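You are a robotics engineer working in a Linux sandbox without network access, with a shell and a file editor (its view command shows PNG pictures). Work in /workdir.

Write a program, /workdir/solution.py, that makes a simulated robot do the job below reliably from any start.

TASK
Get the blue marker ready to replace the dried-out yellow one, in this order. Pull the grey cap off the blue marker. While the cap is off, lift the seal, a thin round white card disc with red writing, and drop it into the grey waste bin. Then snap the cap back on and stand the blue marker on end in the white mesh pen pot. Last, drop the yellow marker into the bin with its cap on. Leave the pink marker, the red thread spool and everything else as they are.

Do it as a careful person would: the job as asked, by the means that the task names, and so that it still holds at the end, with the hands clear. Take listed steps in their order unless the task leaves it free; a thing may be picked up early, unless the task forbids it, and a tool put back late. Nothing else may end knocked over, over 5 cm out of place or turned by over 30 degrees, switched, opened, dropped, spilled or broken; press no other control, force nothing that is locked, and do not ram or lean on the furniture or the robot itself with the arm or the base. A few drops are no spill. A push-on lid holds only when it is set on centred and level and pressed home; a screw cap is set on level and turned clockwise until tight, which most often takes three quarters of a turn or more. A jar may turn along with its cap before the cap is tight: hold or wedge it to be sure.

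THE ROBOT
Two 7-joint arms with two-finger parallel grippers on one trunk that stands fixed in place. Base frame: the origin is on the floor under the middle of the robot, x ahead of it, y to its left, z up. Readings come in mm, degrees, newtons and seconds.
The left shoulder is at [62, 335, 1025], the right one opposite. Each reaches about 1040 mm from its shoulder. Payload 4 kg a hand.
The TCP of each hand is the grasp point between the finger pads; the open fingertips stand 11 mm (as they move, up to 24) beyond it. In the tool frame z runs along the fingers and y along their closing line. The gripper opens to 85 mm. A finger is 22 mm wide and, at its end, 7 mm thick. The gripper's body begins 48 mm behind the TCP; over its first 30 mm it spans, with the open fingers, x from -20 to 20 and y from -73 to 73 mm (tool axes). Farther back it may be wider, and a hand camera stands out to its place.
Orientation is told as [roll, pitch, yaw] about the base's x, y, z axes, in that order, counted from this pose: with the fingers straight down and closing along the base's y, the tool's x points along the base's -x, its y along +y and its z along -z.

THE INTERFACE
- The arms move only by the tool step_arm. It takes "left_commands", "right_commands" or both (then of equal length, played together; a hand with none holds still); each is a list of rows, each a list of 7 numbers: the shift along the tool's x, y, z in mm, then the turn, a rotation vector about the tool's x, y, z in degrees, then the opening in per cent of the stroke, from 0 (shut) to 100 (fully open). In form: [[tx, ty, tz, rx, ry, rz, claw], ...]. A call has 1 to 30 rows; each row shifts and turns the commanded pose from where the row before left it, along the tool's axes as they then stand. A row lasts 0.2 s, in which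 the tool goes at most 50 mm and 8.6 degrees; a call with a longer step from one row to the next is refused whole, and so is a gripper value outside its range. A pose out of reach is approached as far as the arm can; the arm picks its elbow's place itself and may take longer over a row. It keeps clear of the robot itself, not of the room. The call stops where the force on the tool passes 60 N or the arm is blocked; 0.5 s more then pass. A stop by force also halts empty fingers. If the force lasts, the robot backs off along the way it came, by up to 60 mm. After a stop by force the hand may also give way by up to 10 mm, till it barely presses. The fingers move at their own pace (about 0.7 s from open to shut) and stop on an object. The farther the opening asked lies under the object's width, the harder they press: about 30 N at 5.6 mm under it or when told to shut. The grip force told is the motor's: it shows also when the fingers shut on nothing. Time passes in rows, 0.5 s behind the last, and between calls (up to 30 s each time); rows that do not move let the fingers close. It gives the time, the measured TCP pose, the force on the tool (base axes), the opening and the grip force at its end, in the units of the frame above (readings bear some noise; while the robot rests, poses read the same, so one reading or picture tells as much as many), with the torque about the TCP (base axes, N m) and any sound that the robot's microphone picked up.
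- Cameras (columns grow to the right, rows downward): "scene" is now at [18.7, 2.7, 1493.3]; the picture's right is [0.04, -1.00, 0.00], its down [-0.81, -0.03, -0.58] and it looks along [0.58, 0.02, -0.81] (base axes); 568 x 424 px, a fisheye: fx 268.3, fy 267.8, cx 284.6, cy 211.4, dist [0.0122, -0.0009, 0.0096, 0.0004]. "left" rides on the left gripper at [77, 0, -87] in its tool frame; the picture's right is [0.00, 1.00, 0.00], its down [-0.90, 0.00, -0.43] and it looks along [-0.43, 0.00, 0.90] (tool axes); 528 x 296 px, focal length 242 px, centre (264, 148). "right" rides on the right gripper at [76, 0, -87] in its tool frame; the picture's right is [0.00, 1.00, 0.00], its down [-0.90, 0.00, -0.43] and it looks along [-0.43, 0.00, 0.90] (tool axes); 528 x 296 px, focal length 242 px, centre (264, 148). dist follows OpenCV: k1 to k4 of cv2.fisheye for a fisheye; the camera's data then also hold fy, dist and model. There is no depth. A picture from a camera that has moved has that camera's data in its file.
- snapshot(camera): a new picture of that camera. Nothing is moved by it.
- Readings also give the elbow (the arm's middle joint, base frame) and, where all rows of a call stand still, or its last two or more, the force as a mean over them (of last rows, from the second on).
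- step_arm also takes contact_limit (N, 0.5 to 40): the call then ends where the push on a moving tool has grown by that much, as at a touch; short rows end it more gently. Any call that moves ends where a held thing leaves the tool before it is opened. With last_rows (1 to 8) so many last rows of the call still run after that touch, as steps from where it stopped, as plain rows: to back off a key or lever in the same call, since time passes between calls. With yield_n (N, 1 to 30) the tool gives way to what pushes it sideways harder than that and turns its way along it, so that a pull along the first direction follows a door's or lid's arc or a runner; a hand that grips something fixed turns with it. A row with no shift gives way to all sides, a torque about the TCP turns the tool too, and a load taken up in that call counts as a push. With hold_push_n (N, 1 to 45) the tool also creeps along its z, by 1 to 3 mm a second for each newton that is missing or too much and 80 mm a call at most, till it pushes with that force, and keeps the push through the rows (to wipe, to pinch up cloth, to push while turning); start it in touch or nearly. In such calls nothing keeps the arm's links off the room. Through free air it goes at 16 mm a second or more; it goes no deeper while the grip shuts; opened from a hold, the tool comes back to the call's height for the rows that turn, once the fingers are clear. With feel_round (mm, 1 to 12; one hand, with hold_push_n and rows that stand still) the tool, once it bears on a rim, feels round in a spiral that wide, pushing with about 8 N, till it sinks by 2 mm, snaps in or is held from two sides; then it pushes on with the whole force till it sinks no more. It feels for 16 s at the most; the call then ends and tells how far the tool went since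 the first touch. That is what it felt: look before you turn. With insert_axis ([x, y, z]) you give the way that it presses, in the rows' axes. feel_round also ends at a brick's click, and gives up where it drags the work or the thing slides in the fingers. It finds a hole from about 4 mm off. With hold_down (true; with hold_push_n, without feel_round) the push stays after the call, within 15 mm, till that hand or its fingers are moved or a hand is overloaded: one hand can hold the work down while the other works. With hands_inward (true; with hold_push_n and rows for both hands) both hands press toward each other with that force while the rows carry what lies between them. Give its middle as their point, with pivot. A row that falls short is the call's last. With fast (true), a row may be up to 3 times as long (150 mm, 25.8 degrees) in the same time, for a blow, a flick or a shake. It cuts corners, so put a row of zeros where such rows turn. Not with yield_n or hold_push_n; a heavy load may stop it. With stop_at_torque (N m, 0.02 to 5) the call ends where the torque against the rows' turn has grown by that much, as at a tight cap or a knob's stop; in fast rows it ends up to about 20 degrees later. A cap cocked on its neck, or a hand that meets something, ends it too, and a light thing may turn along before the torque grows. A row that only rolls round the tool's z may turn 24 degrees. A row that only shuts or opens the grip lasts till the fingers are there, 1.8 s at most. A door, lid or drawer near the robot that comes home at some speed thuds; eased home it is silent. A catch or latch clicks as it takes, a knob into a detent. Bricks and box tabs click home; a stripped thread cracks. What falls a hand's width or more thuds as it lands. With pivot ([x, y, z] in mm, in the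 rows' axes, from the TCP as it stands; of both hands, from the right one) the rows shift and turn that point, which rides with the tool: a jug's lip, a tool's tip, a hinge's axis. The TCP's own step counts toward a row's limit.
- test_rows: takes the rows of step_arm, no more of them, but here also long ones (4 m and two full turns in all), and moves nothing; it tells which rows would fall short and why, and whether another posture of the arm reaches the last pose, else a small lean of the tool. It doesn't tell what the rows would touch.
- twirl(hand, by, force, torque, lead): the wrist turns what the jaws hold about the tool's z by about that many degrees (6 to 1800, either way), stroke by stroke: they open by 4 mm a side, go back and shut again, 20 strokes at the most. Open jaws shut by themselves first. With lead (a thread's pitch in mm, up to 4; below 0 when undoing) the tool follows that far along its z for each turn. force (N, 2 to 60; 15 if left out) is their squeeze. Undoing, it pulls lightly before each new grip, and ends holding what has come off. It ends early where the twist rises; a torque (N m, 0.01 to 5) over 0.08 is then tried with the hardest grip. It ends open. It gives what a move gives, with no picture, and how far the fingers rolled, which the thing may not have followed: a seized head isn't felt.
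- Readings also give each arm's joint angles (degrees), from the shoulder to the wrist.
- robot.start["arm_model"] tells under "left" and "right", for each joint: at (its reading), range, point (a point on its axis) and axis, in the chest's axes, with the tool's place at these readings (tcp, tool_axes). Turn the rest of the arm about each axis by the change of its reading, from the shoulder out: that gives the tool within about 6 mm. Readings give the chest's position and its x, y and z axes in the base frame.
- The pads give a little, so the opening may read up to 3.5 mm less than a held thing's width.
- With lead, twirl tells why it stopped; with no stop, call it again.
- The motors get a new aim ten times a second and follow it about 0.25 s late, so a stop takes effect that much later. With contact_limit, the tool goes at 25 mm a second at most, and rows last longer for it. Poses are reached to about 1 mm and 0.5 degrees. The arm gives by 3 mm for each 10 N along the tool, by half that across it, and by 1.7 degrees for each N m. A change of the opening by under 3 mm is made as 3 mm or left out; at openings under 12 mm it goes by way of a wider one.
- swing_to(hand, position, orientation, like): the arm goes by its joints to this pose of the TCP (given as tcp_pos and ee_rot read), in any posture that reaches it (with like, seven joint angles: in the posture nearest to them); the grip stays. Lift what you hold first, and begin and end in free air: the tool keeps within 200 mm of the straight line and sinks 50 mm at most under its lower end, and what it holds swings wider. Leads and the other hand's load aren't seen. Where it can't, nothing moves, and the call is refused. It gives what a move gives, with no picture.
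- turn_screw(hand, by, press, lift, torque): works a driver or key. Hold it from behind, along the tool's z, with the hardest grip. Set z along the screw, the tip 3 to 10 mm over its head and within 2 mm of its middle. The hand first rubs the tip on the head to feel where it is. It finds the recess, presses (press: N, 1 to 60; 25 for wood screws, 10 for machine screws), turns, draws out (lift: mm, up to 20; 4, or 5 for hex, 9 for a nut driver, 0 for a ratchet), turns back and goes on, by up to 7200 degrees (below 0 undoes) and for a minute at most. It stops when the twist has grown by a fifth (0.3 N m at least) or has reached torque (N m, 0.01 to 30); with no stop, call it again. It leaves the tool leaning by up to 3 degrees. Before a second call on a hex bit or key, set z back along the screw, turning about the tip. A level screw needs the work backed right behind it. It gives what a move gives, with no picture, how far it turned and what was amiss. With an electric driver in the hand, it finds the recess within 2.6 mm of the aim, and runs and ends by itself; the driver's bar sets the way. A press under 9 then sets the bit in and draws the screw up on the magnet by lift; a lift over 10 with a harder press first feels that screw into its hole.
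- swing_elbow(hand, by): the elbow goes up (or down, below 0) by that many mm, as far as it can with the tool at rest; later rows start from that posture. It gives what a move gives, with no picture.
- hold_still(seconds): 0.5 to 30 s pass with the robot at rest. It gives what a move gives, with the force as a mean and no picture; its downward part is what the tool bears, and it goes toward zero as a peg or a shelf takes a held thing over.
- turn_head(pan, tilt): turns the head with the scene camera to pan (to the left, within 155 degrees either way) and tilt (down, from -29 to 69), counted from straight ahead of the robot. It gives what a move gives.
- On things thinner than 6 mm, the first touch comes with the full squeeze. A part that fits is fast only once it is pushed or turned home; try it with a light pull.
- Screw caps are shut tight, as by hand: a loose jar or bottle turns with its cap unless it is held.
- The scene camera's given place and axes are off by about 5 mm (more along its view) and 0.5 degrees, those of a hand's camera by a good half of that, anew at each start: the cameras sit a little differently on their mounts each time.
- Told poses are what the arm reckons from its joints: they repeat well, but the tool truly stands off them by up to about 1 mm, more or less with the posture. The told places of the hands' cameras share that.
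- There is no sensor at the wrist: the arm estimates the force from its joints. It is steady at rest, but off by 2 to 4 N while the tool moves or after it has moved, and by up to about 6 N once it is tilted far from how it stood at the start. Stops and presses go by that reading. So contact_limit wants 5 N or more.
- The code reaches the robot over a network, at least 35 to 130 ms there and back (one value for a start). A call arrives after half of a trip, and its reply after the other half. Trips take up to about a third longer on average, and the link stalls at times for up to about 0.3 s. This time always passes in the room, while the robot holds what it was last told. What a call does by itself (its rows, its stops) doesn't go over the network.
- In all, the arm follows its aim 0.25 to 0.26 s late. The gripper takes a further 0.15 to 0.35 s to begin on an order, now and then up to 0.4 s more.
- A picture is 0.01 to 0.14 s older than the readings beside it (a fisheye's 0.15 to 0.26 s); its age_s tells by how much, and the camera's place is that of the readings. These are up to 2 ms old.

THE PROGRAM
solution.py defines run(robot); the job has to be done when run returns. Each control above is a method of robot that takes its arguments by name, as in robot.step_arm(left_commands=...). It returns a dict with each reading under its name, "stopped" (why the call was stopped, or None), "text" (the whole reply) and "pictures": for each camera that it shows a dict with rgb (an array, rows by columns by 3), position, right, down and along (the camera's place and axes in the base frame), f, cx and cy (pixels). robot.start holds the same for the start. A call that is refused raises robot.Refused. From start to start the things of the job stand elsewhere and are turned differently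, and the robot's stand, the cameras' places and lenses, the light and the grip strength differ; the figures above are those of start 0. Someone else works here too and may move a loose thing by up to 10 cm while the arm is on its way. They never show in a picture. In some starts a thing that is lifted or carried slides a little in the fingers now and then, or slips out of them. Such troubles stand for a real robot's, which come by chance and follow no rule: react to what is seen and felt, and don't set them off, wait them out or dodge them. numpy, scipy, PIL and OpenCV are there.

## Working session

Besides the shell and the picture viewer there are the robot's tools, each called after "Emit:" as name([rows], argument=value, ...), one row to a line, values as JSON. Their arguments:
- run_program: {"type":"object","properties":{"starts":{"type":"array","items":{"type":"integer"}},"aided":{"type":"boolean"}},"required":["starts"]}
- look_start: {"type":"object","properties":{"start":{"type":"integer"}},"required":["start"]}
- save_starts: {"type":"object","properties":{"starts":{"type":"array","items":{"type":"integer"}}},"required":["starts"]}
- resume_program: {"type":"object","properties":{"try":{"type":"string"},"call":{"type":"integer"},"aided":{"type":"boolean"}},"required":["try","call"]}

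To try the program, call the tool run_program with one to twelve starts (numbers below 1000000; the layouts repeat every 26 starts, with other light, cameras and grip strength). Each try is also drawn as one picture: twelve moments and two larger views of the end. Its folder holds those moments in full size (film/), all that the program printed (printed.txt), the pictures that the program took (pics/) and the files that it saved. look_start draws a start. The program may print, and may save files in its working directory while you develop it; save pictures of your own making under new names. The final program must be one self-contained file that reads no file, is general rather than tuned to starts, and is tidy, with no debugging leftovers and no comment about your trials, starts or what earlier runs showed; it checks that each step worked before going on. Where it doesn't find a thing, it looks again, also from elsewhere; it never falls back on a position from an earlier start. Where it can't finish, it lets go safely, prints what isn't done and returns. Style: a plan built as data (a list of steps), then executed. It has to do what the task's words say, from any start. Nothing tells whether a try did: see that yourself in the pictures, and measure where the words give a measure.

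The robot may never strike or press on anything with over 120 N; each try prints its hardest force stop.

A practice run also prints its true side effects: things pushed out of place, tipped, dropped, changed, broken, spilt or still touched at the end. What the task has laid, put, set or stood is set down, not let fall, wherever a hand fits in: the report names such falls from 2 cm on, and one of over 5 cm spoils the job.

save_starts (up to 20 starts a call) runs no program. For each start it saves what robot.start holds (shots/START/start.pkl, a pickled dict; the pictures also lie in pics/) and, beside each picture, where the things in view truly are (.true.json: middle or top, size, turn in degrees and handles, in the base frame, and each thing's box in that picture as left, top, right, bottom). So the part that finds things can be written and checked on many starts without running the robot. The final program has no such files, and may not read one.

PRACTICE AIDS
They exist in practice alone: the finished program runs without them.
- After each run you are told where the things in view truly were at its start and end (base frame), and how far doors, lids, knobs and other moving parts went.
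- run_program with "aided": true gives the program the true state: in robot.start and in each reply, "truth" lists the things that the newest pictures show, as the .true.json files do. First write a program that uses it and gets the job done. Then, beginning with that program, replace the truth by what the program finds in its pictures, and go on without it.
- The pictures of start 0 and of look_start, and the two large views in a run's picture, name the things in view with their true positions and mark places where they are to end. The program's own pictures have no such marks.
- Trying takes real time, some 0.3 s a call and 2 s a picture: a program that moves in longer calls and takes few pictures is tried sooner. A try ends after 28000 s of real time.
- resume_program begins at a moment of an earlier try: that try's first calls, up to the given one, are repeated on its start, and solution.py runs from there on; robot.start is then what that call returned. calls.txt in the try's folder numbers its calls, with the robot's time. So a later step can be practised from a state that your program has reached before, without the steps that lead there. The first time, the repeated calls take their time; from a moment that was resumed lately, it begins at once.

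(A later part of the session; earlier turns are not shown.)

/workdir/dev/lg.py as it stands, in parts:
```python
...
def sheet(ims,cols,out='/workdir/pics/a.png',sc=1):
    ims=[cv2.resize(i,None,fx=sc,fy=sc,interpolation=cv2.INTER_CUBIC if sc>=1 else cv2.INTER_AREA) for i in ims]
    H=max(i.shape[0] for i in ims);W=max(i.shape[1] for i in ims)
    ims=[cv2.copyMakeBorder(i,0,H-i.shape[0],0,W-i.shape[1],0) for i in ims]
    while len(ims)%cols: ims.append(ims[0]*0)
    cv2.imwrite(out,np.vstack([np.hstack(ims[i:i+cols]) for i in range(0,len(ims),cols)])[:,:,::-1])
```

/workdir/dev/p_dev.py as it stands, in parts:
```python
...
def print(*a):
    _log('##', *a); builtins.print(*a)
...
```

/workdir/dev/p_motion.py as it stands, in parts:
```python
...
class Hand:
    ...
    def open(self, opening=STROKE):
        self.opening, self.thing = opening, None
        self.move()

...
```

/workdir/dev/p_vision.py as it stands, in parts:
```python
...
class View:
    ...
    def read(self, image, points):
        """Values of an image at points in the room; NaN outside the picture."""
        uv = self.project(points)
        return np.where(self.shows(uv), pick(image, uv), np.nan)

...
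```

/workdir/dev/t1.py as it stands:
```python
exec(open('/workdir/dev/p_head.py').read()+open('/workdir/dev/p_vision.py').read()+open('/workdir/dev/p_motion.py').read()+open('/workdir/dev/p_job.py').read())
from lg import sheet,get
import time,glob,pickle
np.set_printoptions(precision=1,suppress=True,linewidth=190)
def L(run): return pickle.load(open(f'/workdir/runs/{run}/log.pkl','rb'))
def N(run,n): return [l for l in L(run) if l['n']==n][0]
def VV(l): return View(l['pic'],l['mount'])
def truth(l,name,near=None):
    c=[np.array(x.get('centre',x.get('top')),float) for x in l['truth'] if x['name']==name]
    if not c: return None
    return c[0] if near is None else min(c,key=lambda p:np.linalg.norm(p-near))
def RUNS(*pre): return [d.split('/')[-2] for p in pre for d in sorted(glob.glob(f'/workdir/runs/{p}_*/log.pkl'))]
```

```bash
cd /workdir/dev; cat p_motion.py
```

```text
# ------------------------------------------------------------------ motion

@dataclass(frozen=True)
class Pose:
    """A place of the TCP, with the tool's axes as columns."""
    place: np.ndarray
    axes: np.ndarray

    def shifted(self, by):
        return Pose(self.place + by, self.axes)

    def raised(self, by):
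        return self.shifted(by * UP)

    def withdrawn(self, by):
        return self.shifted(-by * self.axes[:, 2])

    def at_least(self, z):
        return self.raised(max(z - self.place[2], 0))

    def aimed_at(self, point):
        """Shifted at its height so that the hand's camera looks at a point."""
        camera, along = self.place + self.axes @ MOUNT_AT, self.axes @ MOUNT_AXES[:, 2]
        return self.shifted(point - camera - along * (point[2] - camera[2]) / along[2])

    def row_to(self, goal):
        turn = Rotation.from_matrix(self.axes.T @ goal.axes).as_rotvec(degrees=True)
        return np.r_[self.axes.T @ (goal.place - self.place), turn]

    def way_through(self, goals, step):
        """This pose and those that lead through the goals, each within a row's reach of the last."""
        way = [self]
        for goal in goals:
            start, row = way[-1], way[-1].row_to(goal)
            count = int(np.ceil(max(np.linalg.norm(row[:3]) / step, np.linalg.norm(row[3:]) / 8) - 1e-6))
            way += [Pose(start.place + (goal.place - start.place) * k / count,
                         start.axes @ turn_about(row[3:], k / count)) for k in range(1, count + 1)]
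        return way


@dataclass(frozen=True)
class Grip:
    """A way to take a lying marker: how far from its shoulder, and how the fingers point."""
    along: float
    turn: float
    dip: float

    def on(self, rod):
        return Pose(at_height(rod.at(self.along), GRIP_HEIGHT), tool_axes(rod.heading + self.turn, self.dip))

    def in_hand(self, along):
        """Points on the marker's axis, in tool axes."""
        rod = Rod(AXIS_HEIGHT * UP, 0.0)
        return (rod.at(along) - self.on(rod).place) @ self.on(rod).axes


BARREL_GRIP = Grip(-68.5, 0, 55)
CAP_GRIP = Grip(23.5, 180, 55)
CARRY_GRIPS = [Grip(-39 - 0.3 * (90 - dip) * (1 if turn == 0 else -1), turn, dip)
               for dip in (90, 80, 100, 70, 110, 55, 125, 42) for turn in (0, 180)]

# For each hand: where it rests and looks from, its posture there, and a pose that all ways can pass.
HOME = {"left": Pose(np.array([480.0, 300, 1220]), tool_axes(-160, 90)),
        "right": Pose(np.array([480.0, -400, 1170]), tool_axes(150, 90))}
POSTURE = {"left": [4, 18, 0, 54, 0, 108, 156], "right": [-9, 18, 0, 63, 0, 99, 159]}
HUB = {"left": Pose(np.array([470.0, 0, 1120]), tool_axes(-70, 85)),
       "right": Pose(np.array([500.0, -330, 1050]), tool_axes(70, 85))}


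class Hand:
    """One arm with its gripper and camera. It keeps count of the pose it was told."""

    def __init__(self, robot, side, readings):
        self.robot, self.side, self.readings = robot, side, readings
        self.pose, self.opening = self.measured, STROKE
        self.mount, self.mount_quality = np.zeros(4), 0.25
        self.thing, self.load, self.picked_up_at = None, None, None

    @property
    def measured(self):
        turn = Rotation.from_euler("xyz", self.readings[self.side + "_ee_rot"], degrees=True)
        return Pose(np.array(self.readings[self.side + "_tcp_pos"], float), turn.as_matrix() @ FINGERS_DOWN)

    @property
    def width(self):
        return self.readings[self.side + "_grip_width"]

    @property
    def holding(self):
        """The name of the thing between the fingers, or None."""
        return self.thing if self.width > 0.15 else None

    def commands(self, way):
        rows = [a.row_to(b) for a, b in zip(way, way[1:])] or [np.zeros(6)]
        return [[*map(float, row), 100 * self.opening / STROKE] for row in rows]

    def reaches(self, goals):
        rows = self.commands([self.pose, *goals])
        return "every row is in reach" in self.robot.test_rows(**{self.side + "_commands": rows})["text"]

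    def move(self, *goals, step=45, touch=None):
        """Go through poses. Given a touch force, stop at a contact and tell whether there was one."""
        rows = self.commands(self.pose.way_through(goals, step))
        options = {"contact_limit": touch} if touch else {}
        for first in range(0, len(rows), 30):
            reply = self.robot.step_arm(**{self.side + "_commands": rows[first:first + 30]}, **options)
            self.readings.update(reply)
            if reply["stopped"] or "out of reach" in reply["text"]:
                self.pose = self.measured
                if touch and "as much as was asked" in (reply["stopped"] or ""):
                    return True
                raise Trouble(reply["stopped"] or f"the {self.side} hand falls short")
        self.pose = goals[-1] if goals else self.pose
        return False

    def stroke(self, *goals, force):
        """Go through poses while the fingertips keep pushing with a force, then lift them off."""
        rows = self.commands([self.pose, *goals])
        self.readings.update(self.robot.step_arm(**{self.side + "_commands": rows}, hold_push_n=force))
        self.move(self.pose.withdrawn(40), step=10)
        self.pose = self.measured

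    def open(self, opening=STROKE):
        self.opening, self.thing = opening, None
        self.move()

    def shut(self, thing, load):
        """Close the fingers on a thing, whose shape is given as balls (x, y, z, radius) in tool axes."""
        self.opening, self.thing, self.load, self.picked_up_at = 0, thing, load, self.pose
        self.move()

    def swing_home(self):
        home = HOME[self.side]
        orientation = Rotation.from_matrix(home.axes @ FINGERS_DOWN).as_euler("xyz", degrees=True)
        reply = self.robot.swing_to(hand=self.side, position=home.place.tolist(),
                                    orientation=orientation.tolist(), like=POSTURE[self.side])
        self.readings.update(reply)
        self.pose = self.measured if reply["stopped"] else home
        if reply["stopped"]:
            raise Trouble(reply["stopped"])

    def look(self):
        picture = self.robot.snapshot(camera=self.side)["pictures"][self.side]
        if self.width > STROKE - 1:
            mount, quality = mount_offset(picture)
            if quality > self.mount_quality:
                self.mount, self.mount_quality = mount, quality
        return View(picture, self.mount)

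    def balls(self, opening=None):
        """Balls (x, y, z, radius) in tool axes that cover the hand, its wrist and its load."""
        half = (self.opening if opening is None else opening) / 2
        fingers = [(0, k * y, z, r) for k in (-1, 1)
                   for y, z, r in ((half + 4, 10, 12), (half + 9, -15, 15), (half / 4 + 44, -50, 20), (42, -80, 20))]
        wrist = [(0, 0, -z, 46) for z in range(90, 300, 40)]
        return np.array([*fingers, *wrist, (77, 0, -95, 28), *(self.load if self.holding else [])])

    def aloft(self, pose):
        """A pose, raised where need be till the hand and its load are higher than the pen pot."""
        balls = self.balls()
        return pose.at_least(max(LOW_FLIGHT, POT_RIM + 15 - (balls[:, :3] @ pose.axes[2] - balls[:, 3]).min()))


def clearance(balls, poses, obstacles):
    """The least gap between balls that ride through poses and standing cones (x, y, foot, top radius, top)."""
    centres = np.array([pose.place + balls[:, :3] @ pose.axes.T for pose in poses])[:, :, None]
    x, y, foot, head, top = np.reshape(obstacles, (-1, 5)).T
    share = np.clip((centres[..., 2] - TABLE) / (top - TABLE), 0, 1)
    beside = np.hypot(centres[..., 0] - x, centres[..., 1] - y) - (foot + (head - foot) * share)
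    above = centres[..., 2] - top
    gap = np.where(np.maximum(beside, above) > 0, np.hypot(np.maximum(beside, 0), np.maximum(above, 0)),
                   np.maximum(beside, above))
    return float((gap - balls[:, 3:]).min(initial=np.inf))
```

```bash
cd /workdir/dev; sed -n 1,330p p_job.py
```

```text
# ----------------------------------------------------------------- the job

FINDERS = {"blue": partial(find_rod, "blue"), "yellow": partial(find_rod, "yellow"), "cap": find_cap,
           "seal": find_seal, "pot": find_pot, "bin": find_bin}
LOOKOUTS = {"left": [HOME["left"], Pose(np.array([520.0, 60, 1130]), tool_axes(-90, 85)),
                     Pose(np.array([540.0, -100, 1080]), tool_axes(-90, 70))],
            "right": [HOME["right"], Pose(np.array([520.0, -200, 1080]), tool_axes(90, 80)),
                      Pose(np.array([540.0, -480, 1080]), tool_axes(60, 90))]}
SHOULDERS = {"left": np.array([62.0, 335, 1025]), "right": np.array([62.0, -335, 1025])}


def rod_balls(grip, name):
    along = np.linspace(5 if name == "cap" else 5 - BARREL_LENGTH, CAP_LENGTH - 5, 8)
    return np.c_[grip.in_hand(along), np.full(8, ROD_RADIUS + 1)]


def waiting_pose(rod):
    """Where the right hand keeps the cap that it has pulled off."""
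    return CAP_GRIP.on(rod).shifted(PULL * rod.axis)


def pinch_route(seal, heading):
    """The way in to the seal, till the lower of the almost level fingers is just under its free rim."""
    axes, back = tool_axes(heading, PINCH_DIP, 90), -towards(heading)
    tip = seal + (SEAL_RADIUS - PINCH_BITE) * back + (0 if on_spool(seal) else np.array([-abs(heading) / 12, 0, 3]))
    pose = Pose(tip - PINCH_LIFT * axes[:, 1] - TIP_REACH * axes[:, 2], axes)
    return [Pose(pose.place + 30 * back + 70 * UP, tool_axes(heading + 25, 35, 90)),
            pose.shifted(30 * back + 30 * UP), pose.shifted(25 * back), pose]


def fingertip_pose(place, dip):
    """Shut fingers whose tip rests on a place."""
    axes = tool_axes(-90, dip)
    return Pose(place - axes @ [np.sign(dip - 90) * PAD_HALF_WIDTH, 0, TIP_REACH], axes)


def upright_pose(pot, tail, droop=0.0):
    """The right hand with the marker hanging from it over the pot, its tail at a height."""
    axes = tool_axes(heading_of(pot - SHOULDERS["right"]) + 110, CAP_GRIP.dip + 90 + droop)
    return Pose(at_height(pot, tail + BARREL_LENGTH + CAP_LENGTH / 2) - axes @ CAP_GRIP.in_hand(CAP_LENGTH / 2), axes)


class Job:
    """What is known of the things, and the steps of the job."""

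    def __init__(self, robot):
        self.robot = robot
        readings = dict(robot.start)
        self.left, self.right = Hand(robot, "left", readings), Hand(robot, "right", readings)
        self.known, self.searches = {}, Counter()
        self.seat = None

    # ----- looking

    def overview(self, pan=0):
        self.robot.turn_head(pan=pan, tilt=55)
        return View(self.robot.snapshot(camera="scene")["pictures"]["scene"])

    def look_from(self, hand, pose):
        if hand.pose is pose:
            return hand.look()
        self.travel(hand, pose)
        view = hand.look()
        self.go_home(hand)
        return view

    def region_of(self, name):
        """Where to search for a thing: a lost cap or seal can only be about where the hands have had it."""
        if name == "cap":
            return WORK_CENTRE, np.add(WORK_HALF, (40, 100))
        if name == "seal" and "spool" in self.known:
            return self.known["spool"] + [-60, 150, 0], (180, 400)
        return REACH_CENTRE, REACH_HALF

    def locate(self, name, hand):
        """Where a thing was last seen, or else where a search finds it; each search begins elsewhere."""
        if name not in self.known:
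            looks = [partial(self.look_from, free, pose)
                     for free in (hand, self.other(hand)) if not free.holding for pose in LOOKOUTS[free.side]]
            looks.insert(1, self.overview)
            looks += [partial(self.overview, pan) for pan in (-25, 25)]
            first = self.searches[name] % len(looks)
            self.searches[name] += 1
            found = (FINDERS[name](look(), *self.region_of(name)) for look in looks[first:] + looks[:first])
            place = next((place for place in found if place is not None), None)
            if place is None:
                raise Trouble(f"the {NAMES[name]} is nowhere to be seen")
            self.known[name] = place
        return self.known[name]

    def glance(self, view):
        """Note it if a picture shows that the pot, the bin or the yellow marker has been moved."""
        for name in {"pot", "bin"} & set(self.known):
            place = FINDERS[name](view, self.known[name], 130)
            if place is not None and level_distance(place, self.known[name]) > 22:
                self.known[name] = place
        if "yellow" in self.known and view.pixel_size(self.known["yellow"].middle) < 2:
            last = self.known["yellow"]
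            self.known["yellow"] = find_rod("yellow", view, last.middle, 170) or last

    def sight(self, name, hand, pose_for):
        """Go and look at a round thing from close by, following it if it has moved. Gives the picture."""
        for _ in range(3):
            last = self.locate(name, hand)
            self.travel(hand, pose_for(last))
            view = hand.look()
            place = FINDERS[name](view, self.known.pop(name), 130)
            if place is not None:
                self.known[name] = place
                if np.linalg.norm(place - last) < 25:
                    return view
        raise Trouble(f"the {NAMES[name]} is not where it was")

    def watch(self, name, hand, whole=False):
        """Look at a lying marker or cap from close by and note where it is now. Gives the picture."""
        view, last = hand.look(), self.known.pop(name)
        rod, quality = (None, 0) if name == "cap" else fit_rod(view, name, last)
        if whole or quality < CLOSE_FIT:
            rod = FINDERS[name](view, last.middle, 170) or (rod if quality > CLOSE_FIT else None)
        if rod is None:
            raise Trouble(f"the {NAMES[name]} is not where it was")
        self.known[name] = rod
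        if rod.offset_from(last) > 30:
            raise Trouble(f"the {NAMES[name]} has been moved")
        return view

    # ----- getting about

    def other(self, hand):
        return self.right if hand is self.left else self.left

    def obstacles(self, but=()):
        shapes = {"pot": (POT_RADIUS, POT_RADIUS, POT_RIM), "bin": (BIN_FOOT_RADIUS, BIN_RADIUS, BIN_RIM),
                  "spool": (SPOOL_RADIUS, SPOOL_RADIUS, SPOOL_TOP)}
        if on_spool(self.known.get("seal", 0 * UP)):
            shapes["seal"] = (SEAL_RADIUS, SEAL_RADIUS, SPOOL_TOP)
        cones = [(*self.known[name][:2], *shapes[name]) for name in shapes if name in self.known and name not in but]
        for name in {"blue", "yellow"} & set(self.known) - set(but):
            axis = self.known[name].at(np.linspace(ROD_RADIUS - BARREL_LENGTH, CAP_LENGTH - ROD_RADIUS, 10))
            cones += [(x, y, ROD_RADIUS, ROD_RADIUS, AXIS_HEIGHT + ROD_RADIUS) for x, y, _ in axis]
        return cones

    def choose(self, hand, options, route_of, room_of):
        """The first option that leaves ample room and is in reach; else the roomiest in reach."""
        rooms = [min(room_of(option), 20) for option in options]
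        for index in np.argsort(np.negative(rooms), kind="stable"):
            if rooms[index] > 0 and hand.reaches(route_of(options[index])):
                return options[index]
        raise Trouble(f"the {hand.side} hand finds no clear way")

    def travel(self, hand, goal):
        """Rise, go over the things and come down at a pose in free air."""
        risen, above, hub = hand.aloft(hand.pose), hand.aloft(goal), HUB[hand.side]
        routes = [[risen, above, goal], [risen, Pose(at_height(risen.place, above.place[2]), above.axes), above, goal],
                  [risen, hub, above, goal], [risen.at_least(HIGH_FLIGHT), hub, above, goal],
                  [risen, hub, above.at_least(BIN_RIM), goal]]
        cramped = min(clearance(hand.balls(), [risen], self.obstacles()), 0)

        def room(route):
            return clearance(hand.balls(), risen.way_through(route, 20)[1:] or [goal], self.obstacles()) - cramped

        try:
            route = self.choose(hand, routes, lambda route: route, room)
        except Trouble:
            if hand.pose is HOME[hand.side]:
                raise
            self.unwind(hand)
            return self.travel(hand, goal)
        hand.move(*route)

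    def unwind(self, hand):
        """Out of an awkward posture: rise as high as the arm can, and swing home by the joints."""
        poses = [hand.aloft(hand.pose).at_least(z) for z in np.linspace(HIGH_FLIGHT + 80, BIN_RIM, 4)]
        hand.move(self.choose(hand, poses, lambda pose: [pose],
                              lambda pose: clearance(hand.balls(), [pose], self.obstacles())))
        hand.swing_home()

    def go_home(self, hand):
        if hand.pose is not HOME[hand.side]:
            self.travel(hand, HOME[hand.side])
            hand.swing_home()

    def let_go(self, hand):
        """Open the fingers a little, draw them back from what they held, and open them wide."""
        hand.open(AJAR)
        hand.move(hand.pose.withdrawn(70), step=20)
        hand.open()

    def set_down(self, hand, pose):
        self.travel(hand, pose.raised(40))
        hand.move(pose, step=4, touch=8)
        self.let_go(hand)

    def stand_back(self, hand):
        """Put down what the hand holds, and take the hand clear."""
        if hand.holding and hand.pose.place[2] > hand.picked_up_at.place[2] + 5:
            self.set_down(hand, hand.picked_up_at)
        elif hand.opening < STROKE:
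            self.let_go(hand)
        self.go_home(hand)

    # ----- handling markers

    def take(self, hand, name, grip, from_afar=True):
        """Come down on a lying marker or cap, watching it on the way, and grip it. Gives the last picture."""
        rod = self.locate(name, hand)
        if from_afar:
            middle = rod.at(CAP_LENGTH / 2 if name == "cap" else -45)
            self.travel(hand, grip.on(rod).at_least(LOW_FLIGHT).aimed_at(middle))
            self.watch(name, hand, whole=True)
            hand.move(grip.on(self.known[name]).raised(35))
        else:
            self.travel(hand, grip.on(rod).raised(35))
        view = self.watch(name, hand)
        pose = grip.on(self.known[name])
        hand.opening = AJAR
        hand.move(pose.raised(25), pose.raised(18))
        if hand.move(pose, step=5, touch=12):
            raise Trouble(f"the fingers met something at the {NAMES[name]}")
        hand.shut(name, rod_balls(grip, name))
        if not 12 < hand.width < 19:
            raise Trouble(f"the fingers missed the {NAMES[name]}")
        return view

    def carry_grip(self, hand, name, spot=None):
        """A grip about the marker's middle, with room for the hand there and at the spot it goes to."""
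        rods = [self.known[name]] + ([spot] if spot else [])

        def route(grip):
            stops = [grip.on(rod).raised(up) for rod in rods for up in (110, 0, 110)]
            return [hand.aloft(hand.pose), HUB[hand.side], *stops]

        def room(grip):
            poses = [grip.on(rod).raised(up) for rod in rods for up in (0, 50, 110)]
            return min(clearance(hand.balls(AJAR), poses, self.obstacles(but=[name])),
                       clearance(hand.balls(STROKE), poses[1:3], self.obstacles(but=[name])))

        return self.choose(hand, CARRY_GRIPS, route, room)

    def room_for_hands(self, rod):
        """How much room both hands have at the blue marker, if it lay so."""
        if abs(wrap(rod.heading + 90)) > 25 or np.any(np.abs(rod.shoulder - WORK_CENTRE)[:2] > WORK_HALF):
            return -np.inf
        left = np.vstack([self.left.balls(AJAR), rod_balls(BARREL_GRIP, "blue")])
        others = self.obstacles(but=["blue"])
        return min(clearance(left, [BARREL_GRIP.on(rod)], others),
                   clearance(self.right.balls(AJAR), [CAP_GRIP.on(rod), waiting_pose(rod)], others))

    def work_spot(self):
        """The nearest bare stretch of table where the blue marker can lie between the two hands."""
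        view, rod = self.overview(), self.known["blue"]
        shifts = np.mgrid[-10:11, -10:11, 0:1].reshape(3, -1).T * [*WORK_HALF, 0] / 10.1
        spots = sorted((Rod(WORK_CENTRE + shift, -90.0) for shift in shifts), key=rod.offset_from)
        for least in (25, 10):
            for spot in spots:
                if self.room_for_hands(spot) > least and is_bare(view, spot, rod):
                    return spot
        raise Trouble("there is no room to work on the blue marker")

    def make_room(self):
        """Lay the blue marker elsewhere if the hands can't work on it where it is."""
        rod = self.locate("blue", self.left)
        self.glance(self.overview())
        if self.room_for_hands(rod) > 6:
            return
        self.go_home(self.right)
        spot = self.work_spot()
        hand = self.left if rod.middle[1] > -300 or self.right.holding else self.right
        grip = self.carry_grip(hand, "blue", spot)
        self.take(hand, "blue", grip)
        del self.known["blue"]
        self.set_down(hand, grip.on(spot))
        self.known["blue"] = spot
        self.go_home(hand)

    def pull_cap(self):
        right = self.right
        self.take(right, "blue", CAP_GRIP, from_afar=False)
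        self.seat = self.cap_gap()[0]
        gripped, axis = right.pose, self.known["blue"].axis
        right.move(gripped.shifted(20 * axis), step=3)
        right.move(gripped.shifted(PULL * axis), step=8)
        if not nib_shows(self.watch("blue", right), "blue", self.known["blue"]):
            raise Trouble("the cap is still on")
        right.thing, right.load, right.picked_up_at = "cap", rod_balls(CAP_GRIP, "cap"), right.pose

    def cap_gap(self):
        """Where the barrel's shoulder is from the held cap: ahead, aside, and its angle to the cap."""
        view = self.watch("blue", self.right)
        rod, heading = self.known["blue"], heading_of(view.tool_axes[:, 0])
        ahead = (rod.shoulder - view.tcp) @ towards(heading)
        aside = (rod.at(10) - view.tcp) @ towards(heading + 90)
        return ahead, aside, wrap(rod.heading + 180 - heading)

    def line_up_cap(self, gap, lift):
        """Bring the cap onto the barrel's axis, that far short of its seat."""
        right = self.right
        for _ in range(4):
            ahead, aside, angle = self.cap_gap()
            heading = heading_of(right.pose.axes[:, 0])
            if max(abs(ahead - self.seat - gap) / 5, abs(aside), abs(angle) / 2) < 0.4:
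                return
            nib = right.pose.place + (ahead - 10) * towards(heading) + aside * towards(heading + 90)
            place = nib - (self.seat + gap - 10) * towards(heading + angle)
            right.move(Pose(at_height(place, GRIP_HEIGHT + lift), tool_axes(heading + angle, CAP_GRIP.dip)), step=5)

    def press_cap_on(self, lift):
        """One go at pushing the cap home, that much higher than the barrel. Tells whether it holds a light pull."""
        left, right = self.left, self.right
        if lift:
            left.move(Pose(at_height(left.pose.place, GRIP_HEIGHT + max(-lift, 0)), left.pose.axes))
        for gap in (30, 15):
            self.line_up_cap(gap, max(lift, 0))
        ahead = towards(heading_of(right.pose.axes[:, 0]))
        seated = right.pose.shifted(15 * ahead)
        for beyond in range(0, 37, 6):
            right.move(seated.shifted(beyond * ahead), step=2)
            span = (left.measured.place - right.measured.place) @ ahead
            jammed = beyond >= 6 and span > (left.pose.place - seated.place) @ ahead + 6
            if jammed or "snap" in right.readings["text"]:
                break
        right.move(seated, step=3)
        pressed = self.cap_gap()[0]
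        right.move(seated.shifted(-5 * ahead), step=2)
        pulled = self.cap_gap()[0]
        holds = pressed - self.seat < 7 and pulled - pressed < 2.5
        right.move(seated if holds else seated.shifted(-PULL * ahead), step=3)
        return holds

    # ----- the pen pot
```

```bash
cd /workdir/dev; sed -n 331,700p p_job.py; cat p_dev.py f_pre.py
```

```text
    def hover_by_pot(self):
        """Look down at the pot from beside it, on the side toward where the marker lay."""
        def pose_for(pot):
            bearing = heading_of(pot - SHOULDERS["right"])
            beside = pot + np.copysign(70, self.right.picked_up_at.place[0] - pot[0]) * towards(bearing)
            return Pose(at_height(beside, POT_RIM + 160), tool_axes(bearing + 110, 100))

        self.sight("pot", self.right, pose_for)
        return self.known["pot"]

    def lower_into_pot(self):
        right, pot = self.right, self.hover_by_pot()
        axis = CAP_GRIP.in_hand(1) - CAP_GRIP.in_hand(0)
        droop, quality = droop_in_hand(right.look(), "blue", CAP_GRIP.in_hand(CAP_LENGTH / 2), axis)
        if quality < GOOD_FIT:
            raise Trouble("the blue marker is not seen in the hand")
        right.move(upright_pose(pot, POT_RIM + 25, droop))
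        if right.move(upright_pose(pot, POT_RIM - 40, droop), step=5, touch=6):
            raise Trouble("the marker met the pot's rim")
        rim = find_pot_rim(right.look(), pot, 50)
        if rim is None or level_distance(rim, pot) > 25:
            raise Trouble("the pot has been moved")
        right.move(upright_pose(pot, TABLE + FLOOR_THICKNESS + 12, droop), step=10, touch=6)
        if not right.move(upright_pose(pot, TABLE - 12, droop), step=2, touch=5):
            raise Trouble("the marker does not reach the pot's floor")
        self.let_go(right)
        if not stands_in_pot(right.look(), pot):
            raise Trouble("the blue marker is not seen in the pot")

    def is_potted(self):
        """For a blue marker that was lost from sight: whether it stands in the pot after all."""
        if "blue" in self.known or self.right.holding:
            return False
        pot = self.hover_by_pot()
        self.right.move(upright_pose(pot, TABLE + 30).withdrawn(90))
        potted = stands_in_pot(self.right.look(), pot)
        self.go_home(self.right)
        return potted

    # ----- the seal and the bin

    def look_at_seal(self):
        def pose_for(seal):
            poses = [Pose(seal + 70 * UP, tool_axes(20, 60, 90)).withdrawn(20)] * on_spool(seal)
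            poses += [Pose(LOW_FLIGHT * UP, tool_axes(-90, dip)).aimed_at(seal + [12, 0, 0]) for dip in (90, 105, 120)]
            return self.choose(self.left, poses, lambda pose: [HUB["left"], pose],
                               lambda pose: clearance(self.left.balls(), [pose], self.obstacles()))

        view = self.sight("seal", self.left, pose_for)
        if on_spool(self.known["seal"]):
            self.known["spool"] = self.known["seal"]
        return view

    def drag_track(self, seal, x):
        """The way of a fingertip that draws the seal toward that x, round the other things.

        A seal that is propped up on the yellow marker follows the finger only along that marker.
        """
        card, fingers = np.array([[0, 0, 0, SEAL_RADIUS - 3]]), self.left.balls(0)
        everything, all_but_yellow = self.obstacles(), self.obstacles(but=["yellow"])

        def way_by(*corners):
            return Pose(seal, np.eye(3)).way_through([Pose(seal + corner, np.eye(3)) for corner in corners], 8)

        def card_room(way):
            return min(clearance(card, way[3:] or way, all_but_yellow), clearance(card, way[10:] or way[-1:], everything))

        if self.is_propped(seal):
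            ways = [way_by(DRAG * towards(self.known["yellow"].heading + turn)) for turn in (-25, 25, -155, 155)]
        else:
            ways = [way_by((ahead, k * aside, 0), (x - seal[0], k * aside, 0))
                    for aside in range(0, 170, 6) for k in (-1, 1) for ahead in (0, 24)]
        ways = sorted(ways, key=lambda way: way[-1].place[0] / 50 + len(way) - 1.5 * min(card_room(way), 15))[:4]
        touches = [(0, 0, 0)] + [(-9, 0, 0), (9, 0, 0), (0, -9, 0), (0, 9, 0)] * bool(seal[0] - x > DRAG + 20)
        options = [(card_room(way), [fingertip_pose(pose.place + touch, dip) for pose in way])
                   for way in ways for touch in touches for dip in (90, 105, 120)]
        _, track = self.choose(self.left, options, lambda option: [option[1][0], option[1][-1]],
                               lambda option: min(4 * option[0], clearance(fingers, option[1], all_but_yellow)))
        return track[:1 + int(DRAG / 8)]

    def is_propped(self, seal):
        yellow = self.locate("yellow", self.left).at(np.linspace(-BARREL_LENGTH, CAP_LENGTH, 30))
        return min(level_distance(seal, point) for point in yellow) < SEAL_RADIUS + 3

    def slide_seal(self, x):
        """Put a fingertip on the lying seal and draw it a stretch of the way to that x."""
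        left, seal = self.left, self.known["seal"]
        start, *stretch = self.drag_track(seal, x)
        left.open(0)
        self.travel(left, start.raised(30))
        touched = left.move(start.raised(18), start.raised(-6), step=2, touch=6)
        height = left.pose.place[2] - start.place[2]
        if not touched or height > 2 * ROD_RADIUS + 2:
            raise Trouble("the fingertip does not come down on the seal")
        left.stroke(*(pose.raised(height) for pose in [start] * 3 + stretch), force=5)
        self.known["seal"] = seal + stretch[-1].place - start.place
        left.open()

    def free_seal(self):
        """See to it that the seal's rim stands free: off its spool, or over the table's edge."""
        for _ in range(10):
            view, seal = self.look_at_seal(), self.known["seal"]
            if on_spool(seal):
                return
            self.glance(view)
            edge = find_table_edge(view, seal)
            if edge is None:
                raise Trouble("the table's edge is not seen")
            goal = edge + SEAL_RADIUS - OVERHANG
            if seal[0] - goal < 3.5:
                return
            self.slide_seal(goal - 3)
        raise Trouble("the seal does not slide to the table's edge")

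    def pinch_seal(self):
        """Take the seal by its two faces."""
        self.free_seal()
        left, seal = self.left, self.known["seal"]
        opening = AJAR_FOR_SEAL if on_spool(seal) else AJAR

        def room(route):
            return clearance(left.balls(opening), route[1:], self.obstacles(but=["seal", "spool"] * on_spool(seal)))

        routes = [pinch_route(seal, heading) for heading in (20, 0, -20, 40, -40)]
        *approach, pose = self.choose(left, routes, lambda route: route, room)
        left.opening = opening
        left.move(*approach)
        if on_spool(seal) and not spool_shows(left.look(), seal, slack=10):
            raise Trouble("the seal has been moved")
        left.move(pose, step=5)
        left.shut("seal", [(0, 0, TIP_REACH + SEAL_RADIUS - PINCH_BITE, SEAL_RADIUS + 8)])
        del self.known["seal"]
        over_bare_table = pose.place + ([-60, -25, 50] if on_spool(seal) else [55, 0, 70])
        left.move(pose.raised(15), Pose(over_bare_table, tool_axes(20, 32, 90)),
                  Pose(over_bare_table + 55 * UP, tool_axes(20, 40, 90)), step=30)
        if not left.holding:
            raise Trouble("the fingers missed the seal")

    def carry_seal(self):
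        """Take the seal over the bin's mouth without standing it on edge, where the arm allows that."""
        over = at_height(self.locate("bin", self.left), HIGH_FLIGHT)
        poses = (Pose(over, tool_axes(heading, dip, 90)) for dip in (40, 50, 60) for heading in (20, -10, 50, -40))
        pose = next((pose for pose in poses if self.left.reaches([pose])), None)
        if pose:
            self.travel(self.left, pose)

    def hover_over_bin(self):
        def pose_for(place):
            return Pose(at_height(place, HIGH_FLIGHT), tool_axes(heading_of(place - SHOULDERS["left"]), 80, 90))

        return self.sight("bin", self.left, pose_for)

    def drop_into_bin(self):
        left, name = self.left, self.left.holding
        self.hover_over_bin()
        above = Pose(at_height(self.known["bin"], HIGH_FLIGHT), left.pose.axes)
        left.move(above, above.raised(BIN_RIM + 20 - HIGH_FLIGHT))
        left.open()
        left.move(above)
        if not self.is_binned(name):
            raise Trouble(f"the {NAMES[name]} is not seen in the bin")

    def is_binned(self, name):
        """For a thing that is neither held nor known to lie elsewhere: whether it is seen in the bin."""
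        if name in self.known or self.left.holding:
            return False
        return lies_in_bin(name, self.hover_over_bin(), self.known["bin"])

    # ----- the steps

    def survey(self):
        for hand in (self.right, self.left):
            hand.open()
            hand.swing_home()
        for name, hand in (("bin", self.left), ("pot", self.right), ("blue", self.right),
                           ("yellow", self.left), ("seal", self.left)):
            self.locate(name, hand)
        if on_spool(self.known["seal"]):
            self.known["spool"] = self.known["seal"]

    def uncap(self):
        self.make_room()
        view = self.take(self.left, "blue", BARREL_GRIP)
        if self.seat is None or not nib_shows(view, "blue", self.known["blue"]):
            self.pull_cap()
        self.let_go(self.left)

    def bin_seal(self):
        if not self.is_binned("seal"):
            if not self.left.holding:
                self.pinch_seal()
                self.carry_seal()
            self.drop_into_bin()

    def recap(self):
        left, right = self.left, self.right

        def cap_is_waiting():
            return "blue" in self.known and level_distance(waiting_pose(self.known["blue"]).place, right.pose.place) < 15

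        if not right.holding:
            self.stand_back(right)
            self.take(right, "cap", CAP_GRIP)
            del self.known["cap"]
        if not cap_is_waiting():
            self.go_home(right)
        self.make_room()
        self.take(left, "blue", BARREL_GRIP)
        if not cap_is_waiting():
            self.travel(right, waiting_pose(self.known["blue"]).raised(15))
            right.move(waiting_pose(self.known["blue"]), step=3)
        if not any(map(self.press_cap_on, (0, -1.3, 1.3))):
            self.let_go(right)
            raise Trouble("the cap does not snap on")
        right.thing, right.load, right.picked_up_at = "blue", rod_balls(CAP_GRIP, "blue"), right.pose
        self.let_go(left)

    def stand_in_pot(self):
        self.go_home(self.left)
        if not self.is_potted():
            if not self.right.holding:
                self.make_room()
                self.take(self.right, "blue", CAP_GRIP)
            self.known.pop("blue", None)
            self.lower_into_pot()
        self.go_home(self.right)

    def bin_yellow(self):
        left = self.left
        if not self.is_binned("yellow"):
            if not left.holding:
                self.locate("yellow", left)
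                self.glance(left.look())
                self.take(left, "yellow", self.carry_grip(left, "yellow"))
                del self.known["yellow"]
            self.drop_into_bin()
        self.go_home(left)


@dataclass(frozen=True)
class Step:
    """A part of the job, and the things that stay in the hands between its tries."""
    aim: str
    action: object
    keep: tuple = ()
    tries: int = 5


PLAN = [
    Step("find the things", Job.survey, tries=2),
    Step("pull the cap off the blue marker", Job.uncap),
    Step("drop the seal into the bin", Job.bin_seal, keep=("seal", "cap")),
    Step("snap the cap back on", Job.recap, keep=("cap",)),
    Step("stand the blue marker in the pen pot", Job.stand_in_pot),
    Step("drop the yellow marker into the bin", Job.bin_yellow, keep=("yellow",)),
]


def succeeds(aim, action):
    try:
        action()
        return True
    except Exception as trouble:
        print(f"Could not {aim}: {trouble}.")
        return False


def clear_hands(job, keep=()):
    for hand in (job.right, job.left):
        if hand.holding not in keep:
            succeeds(f"take the {hand.side} hand clear", partial(job.stand_back, hand))


def run(robot):
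    job = Job(robot)
    for number, step in enumerate(PLAN):
        for _ in range(step.tries):
            if succeeds(step.aim, partial(step.action, job)):
                break
            clear_hands(job, step.keep)
        else:
            clear_hands(job)
            print("Not done:", "; ".join(left_over.aim for left_over in PLAN[number:]) + ".")
            return
    print("The job is done.")


# ------------------------------------------------ development logging only
import builtins, json, pickle
_run = run
def _log(*a):
    with open('log.txt', 'a') as f: f.write(' '.join(map(str, a)) + '\n')
def print(*a):
    _log('##', *a); builtins.print(*a)
np.set_printoptions(precision=1, suppress=True, linewidth=200)
FAULTS = []
def _inject(s, name, k, tag):
    f = s.fault
    if f and name == 'step_arm' and f[0] == 'drop':
        side = 'left' if 'left_commands' in k else 'right'; rows = k[side + '_commands']; hand = getattr(s.job, side)
        if hand.holding == f[1] and hand.pose.place[2] + (40 if 'travel' in tag or 'pinch' in tag else 0) > hand.picked_up_at.place[2] + 20 and any(rows[0][:6]):
            if len(rows) <= f[2]: f[2] -= len(rows)
            else:
                n = f[2]; s.fault = s.more.pop() if s.more else None
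                rows = [list(r) for r in rows[:n + 3]] + [[0.0] * 7]
                for r in rows[n:]: r[6] = 12 if f[1] == 'seal' else 35
                s.r.step_arm(**{side + '_commands': rows}); s.n += 1
                r = dict(s.r.step_arm(**{side + '_commands': [[0.0] * 7]})); r['stopped'] = 'INJECTED: the held thing left the tool'
                return r
    return getattr(s.r, name)(**k)
class _Spy:
    def __init__(s, r):
        s.r, s.start, s.Refused, s.n, s.T, s.pics = r, r.start, r.Refused, 0, {}, []
        s.rng = np.random.default_rng(int(sum(p['rgb'].sum() for p in r.start.get('pictures', {}).values())))
        s.fault, s.more = FAULTS[s.rng.integers(len(FAULTS))](s.rng) if FAULTS else None, []
        if s.fault: print('FAULT', s.fault)
    def __getattr__(s, name):
        import sys
        def call(**k):
            f = sys._getframe(1); st = []
            while f and len(st) < 12:
                st.append(f.f_code.co_name); f = f.f_back
            st = [x for x in st if x not in ('move', 'look', 'succeeds', 'run', '<genexpr>', '<lambda>', '<module>', 'main', 'wrapped', '_run_code', '_run_module_as_main')][:3]
            tag = '<'.join(st)
            try: r = _inject(s, name, k, tag)
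            except s.Refused as e:
                _log(s.n, name, tag, 'REFUSED', e); raise
            s.n += 1
            if name == 'test_rows':
                if 'every row' not in r['text']: _log(s.n, 'test', tag, r['text'][:260].replace('\n', ' '))
            elif name == 'snapshot':
                c = k['camera']; s.pics.append(dict(n=s.n, tag=tag, cam=c, pic=r['pictures'][c], truth=r.get('truth'), known=repr(s.job.known), mount=getattr(s.job, c).mount if c != 'scene' else np.zeros(4)))
                tr = [f"{t['name'][:10]}{[round(x) for x in t.get('centre', t.get('top'))]}/{t.get('yaw')}/{t.get('tilt')}" for t in r.get('truth') or [] if t['name'] in ('marker', 'marker cap', 'pen pot', 'waste bin', 'round greeting topper', 'thread spool') and t.get('centre', t.get('top'))[0] < 860]
                new = [t for t in tr if t.split('/')[0] not in s.T]; s.T.update({t.split('/')[0]: 1 for t in tr}); _log(s.n, 'snap', c, tag, *new)
            elif name != 'turn_head':
                h = k.get('hand') or ('left' if 'left_commands' in k else 'right')
                ex = [x for x in r['text'].split('\n') if not x.startswith(('left', 'right', 'chest', 'head', 'clock'))]
                _log(s.n, h[0], tag, r['clock'], np.array(r[h + '_tcp_pos']), 'F', r[h + '_ft_force'], 'w', r[h + '_grip_width'], 'q', np.round(r[h + '_joint angles']).astype(int), *ex)
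            return r
        return call
def _wrap(name):
    f = getattr(Job, name)
    def wrapped(self, *a, **k):
        had = name == 'locate' and a[0] in self.known
        r = f(self, *a, **k)
        if had: return r
        th = self.known.get(a[0]) if a and isinstance(a[0], str) else None
        _log('   =', name, '' if isinstance(r, View) or name == 'locate' else np.round(r, 2) if isinstance(r, tuple) else r, f'{th.at(-39)} {th.heading:.1f}' if isinstance(th, Rod) else '' if th is None else th)
        return r
    setattr(Job, name, wrapped)
for _n in ('watch', 'sight', 'locate', 'cap_gap', 'carry_grip', 'work_spot', 'press_cap_on', 'is_potted', 'is_binned', 'slide_seal'): _wrap(_n)
_init = Job.__init__
_fte = find_table_edge
def find_table_edge(*a):
    r = _fte(*a); _log('   = edge', r); return r
def _i(self, robot): _init(self, robot); robot.job = self
Job.__init__ = _i
def run(robot):
    open('log.txt', 'w').close(); spy = _Spy(robot)
    try: _run(spy)
    finally: pickle.dump(spy.pics, open('log.pkl', 'wb'))

FAULTS = [lambda g: ['drop', 'blue', int(g.integers(1, 14))], lambda g: ['drop', 'yellow', int(g.integers(1, 16))]]
_real = _run
def _run(robot):
    fault, robot.fault = robot.fault, None
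    job = Job(robot); job.survey(); g = robot.rng
    for name in ('blue', 'yellow'):
        for _ in range(200):
            rod = job.known[name]; h = rod.heading + g.uniform(-1, 1) * g.choice([20, 60, 180])
            spot = Rod(rod.at(-39) + g.uniform(50, 100) * towards(g.uniform(0, 360)) + 39 * towards(h), wrap(h))
            pts = spot.at(np.linspace(-100, 32, 12))
            if pts[:, 0].max() > job.known['spool'][0] + 100 or pts[:, 0].min() < job.known['spool'][0] - 165: continue
            if clearance(np.c_[pts, np.full(12, 8)], [Pose(np.zeros(3), np.eye(3))], job.obstacles(but=[name])) < 8: continue
            try: grip = job.carry_grip(job.left, name, spot)
            except Trouble: continue
            print('PRE', name, spot.at(-39), round(spot.heading))
            try:
                job.take(job.left, name, grip); del job.known[name]; job.set_down(job.left, grip.on(spot)); job.known[name] = spot
            except Trouble as e: print('pre failed', e); job.stand_back(job.left)
            job.go_home(job.left)
            break
    robot.start = dict(job.left.readings); robot.fault = fault
    _real(robot)
```

```bash
cd /workdir/runs; ls -d 025*; for s in 146 148 151; do echo "=== $s"; grep -n "^##\|REFUSED\|left the tool\|= is_potted\|= sight\|= locate" 025_start$s/log.txt | cut -c1-170 | head -40; done; cat ../dev/lg.py
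```

```text
025_start146
025_start147
025_start148
025_start149
025_start150
025_start151
025_start152
025_start153
=== 146
1:## FAULT ['drop', 'yellow', 13]
7:   = locate  [ 560.6  248.8 1030. ]
9:   = locate  [ 668.8 -435.6  764. ]
11:   = locate  [ 600.3 -202.8  768. ] -89.5
14:   = locate  [583.4  47.2 768. ] -90.2
16:   = locate  [599.3 -61.  803. ]
24:## PRE blue [ 561.  -251.1  768. ] -108
42:## PRE yellow [519.2  51.8 768. ] -102
65:   = locate  [ 560.7  249.2 1030. ]
67:   = locate  [ 668.8 -435.6  764. ]
69:   = locate  [ 562.4 -250.8  768. ] -107.7
72:   = locate  [521.   61.9 768. ] -104.0
74:   = locate  [599.6 -61.2 803. ]
109:   = locate  [601. -61. 803.]
116:   = locate  [600.9 -61.2 803. ]
119:## Could not drop the seal into the bin: the seal is not where it was.
125:   = sight  [ 560.3  247.6 1030. ]
131:   = locate  [601.  -62.7 803. ]
139:   = locate  [600.6 -61.8 803. ]
146:   = locate  [601.2 -61.6 803. ]
149:## Could not drop the seal into the bin: the seal is not where it was.
155:   = sight  [ 560.8  247.7 1030. ]
159:   = locate  [601.  -61.6 803. ]
167:   = locate  [600.9 -61.  803. ]
174:   = locate  [601.2 -60.7 803. ]
177:## Could not drop the seal into the bin: the seal is not where it was.
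183:   = sight  [ 560.6  247.4 1030. ]
189:   = locate  [601.1 -62.1 803. ]
197:   = locate  [601.  -61.2 803. ]
204:   = locate  [601.  -61.4 803. ]
207:## Could not drop the seal into the bin: the seal is not where it was.
213:   = sight  [ 560.9  247.7 1030. ]
217:   = locate  [600.9 -62.1 803. ]
225:   = locate  [601.2 -61.  803. ]
232:   = locate  [601.1 -61.  803. ]
235:## Could not drop the seal into the bin: the seal is not where it was.
244:## Not done: drop the seal into the bin; snap the cap back on; stand the blue marker in the pen pot; drop the yellow marker into the bin.
=== 148
1:## FAULT ['drop', 'blue', 12]
7:   = locate  [ 520.3  324.6 1030. ]
9:   = locate  [ 496.9 -527.2  764. ]
11:   = locate  [ 547.1 -149.1  768. ] -89.5
13:   = locate  [529.6  87.4 768. ] -89.8
15:   = locate  [548.8 -10.6 803. ]
23:## PRE blue [ 621.9 -206.3  768. ] -101
46:## pre failed the left hand finds no clear way
55:## PRE yellow [625.1  90.5 768. ] -94
78:   = locate  [ 520.3  324.8 1030. ]
80:   = locate  [ 496.9 -527.2  764. ]
82:   = locate  [ 548.  -148.7  768. ] -89.5
85:   = locate  [625.6  87.2 768. ] -95.7
87:   = locate  [548.8 -11.5 803. ]
117:   = sight  [549.8 -11.8 803. ]
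126:   = sight  [ 520.9  319.9 1030. ]
132:   = sight  [ 520.7  321.2 1030. ]
180:   = is_potted False 
183:   = sight  [ 500.8 -528.8  764. ]
186:## Could not stand the blue marker in the pen pot: INJECTED: the held thing left the tool.
194:   = sight  [ 500.8 -528.7  764. ]
199:   = is_potted True 
214:   = sight  [ 521.6  321.5 1030. ]
220:   = sight  [ 521.   322.6 1030. ]
224:## The job is done.
=== 151
1:## FAULT ['drop', 'blue', 11]
7:   = locate  [ 610.5  301.1 1030. ]
9:   = locate  [ 542.9 -476.3  764. ]
11:   = locate  [ 650.  -152.9  768. ] -89.4
13:   = locate  [631.4  89.8 768. ] -89.6
15:   = locate  [651.8  -7.6 803. ]
23:## PRE blue [ 567.  -121.4  768. ] -98
41:## PRE yellow [691.9  91.6 768. ] -70
64:   = locate  [ 610.4  301.4 1030. ]
66:   = locate  [ 542.9 -476.3  764. ]
68:   = locate  [ 567.1 -122.6  768. ] -97.4
71:   = locate  [694.1  94.3 768. ] -71.4
73:   = locate  [651.8  -7.9 803. ]
103:   = sight  [649.9 -11.4 803. ]
112:   = sight  [ 609.5  299.7 1030. ]
118:   = sight  [ 609.6  299.2 1030. ]
163:   = is_potted False 
166:   = sight  [ 544.1 -476.4  764. ]
169:## Could not stand the blue marker in the pen pot: INJECTED: the held thing left the tool.
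177:   = sight  [ 543.8 -476.7  764. ]
182:   = is_potted True 
198:   = sight  [ 610.6  298.8 1030. ]
204:   = sight  [ 609.5  299.  1030. ]
208:## The job is done.
import pickle,sys,cv2,numpy as np
def get(run,tag,cam=None):
    return [l for l in pickle.load(open(f'/workdir/runs/{run}/log.pkl','rb')) if l['tag']==tag and cam in(None,l['cam'])]
def sheet(ims,cols,out='/workdir/pics/a.png',sc=1):
    ims=[cv2.resize(i,None,fx=sc,fy=sc,interpolation=cv2.INTER_CUBIC if sc>=1 else cv2.INTER_AREA) for i in ims]
    H=max(i.shape[0] for i in ims);W=max(i.shape[1] for i in ims)
    ims=[cv2.copyMakeBorder(i,0,H-i.shape[0],0,W-i.shape[1],0) for i in ims]
    while len(ims)%cols: ims.append(ims[0]*0)
    cv2.imwrite(out,np.vstack([np.hstack(ims[i:i+cols]) for i in range(0,len(ims),cols)])[:,:,::-1])
```

```bash
cd /workdir/dev; sed -n 100,118p ../runs/025_start146/log.txt | cut -c1-200; cat > t40.py <<'E'
exec(open('t1.py').read())
ims=[]
for run,pred in (('025_start146',lambda l:l['tag'].startswith('sight<look_at_seal')),('025_start148',lambda l:l['tag'].startswith('is_potted') or 'is_potted' in l['tag']),('025_start151',lambda l:'is_potted' in l['tag'])):
    ls=[l for l in L(run) if pred(l)]
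    print(run,[(l['n'],l['tag']) for l in ls][:6])
    ims+= [l['pic']['rgb'] for l in (ls[:2] if '146' in run else ls[-2:])]
sheet(ims,2,sc=1.5)
E
python t40.py
```

```text
88 l open<let_go<uncap 91.3 [ 583.8 -183.1  842.8] F [1.6, 2.1, 0.1] w 85.2 q [ 29  64  -6  46 -33  64  90]
   = is_binned False [599.6 -61.2 803. ]
91 l travel<sight<look_at_seal 94.4 [589.8 -64.1 890.6] F [-0.3, 0.0, 1.8] w 85.2 q [68 52 40 71 -4 50 27]
92 snap left sight<look_at_seal<free_seal marker cap[529, -351, 768]/-10.0/90
94 snap scene overview<locate<sight
96 l travel<look_from<locate 98.8 [ 520.    59.8 1129.6] F [-0.6, 2.1, -0.9] w 85.2 q [ 39  30  24  52 -16  98  69]
97 snap left look_from<locate<sight
99 l travel<go_home<look_from 101.4 [ 479.9  299.9 1219.8] F [0.4, -1.5, -0.3] w 85.2 q [ 13  17  15  55  -5 109 160]
100 l swing_home<go_home<look_from 103.2 [ 480.5  299.4 1218.9] F [0.2, 0.0, -0.5] w 85.2 q [  4  17   0  54   0 109 156]
   = locate  [601. -61. 803.]
103 l travel<sight<look_at_seal 108.6 [591.5 -64.4 890.9] F [-0.8, -1.2, -0.2] w 85.2 q [58 49 19 70 17 52 14]
104 snap left sight<look_at_seal<free_seal
106 l travel<look_from<locate 111.8 [ 520.1   59.6 1129.8] F [0.1, 0.8, 0.0] w 85.2 q [28 30  0 51 -4 96 62]
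107 snap left look_from<locate<sight
109 l travel<go_home<look_from 115.3 [ 481.1  300.4 1220.1] F [-0.7, 0.0, 0.1] w 85.2 q [ -1  18  -8  54   2 109 154]
110 l swing_home<go_home<look_from 116.3 [ 479.7  299.4 1219.6] F [0.7, 0.9, 0.0] w 85.2 q [  2  17  -4  54   1 109 155]
   = locate  [600.9 -61.2 803. ]
113 l travel<sight<look_at_seal 121.8 [592.1 -64.2 891.2] F [1.1, -0.3, 2.5] w 85.2 q [58 48 18 70 18 52 13]
114 snap left sight<look_at_seal<free_seal
025_start146 [(92, 'sight<look_at_seal<free_seal'), (104, 'sight<look_at_seal<free_seal'), (114, 'sight<look_at_seal<free_seal'), (131, 'sight<look_at_seal<free_seal'), (143, 'sight<look_at_seal<free_seal'), (153, 'sight<look_at_seal<free_seal')]
025_start148 [(171, 'sight<hover_by_pot<is_potted'), (173, 'is_potted<stand_in_pot<_run')]
025_start151 [(154, 'sight<hover_by_pot<is_potted'), (156, 'is_potted<stand_in_pot<_run')]
```

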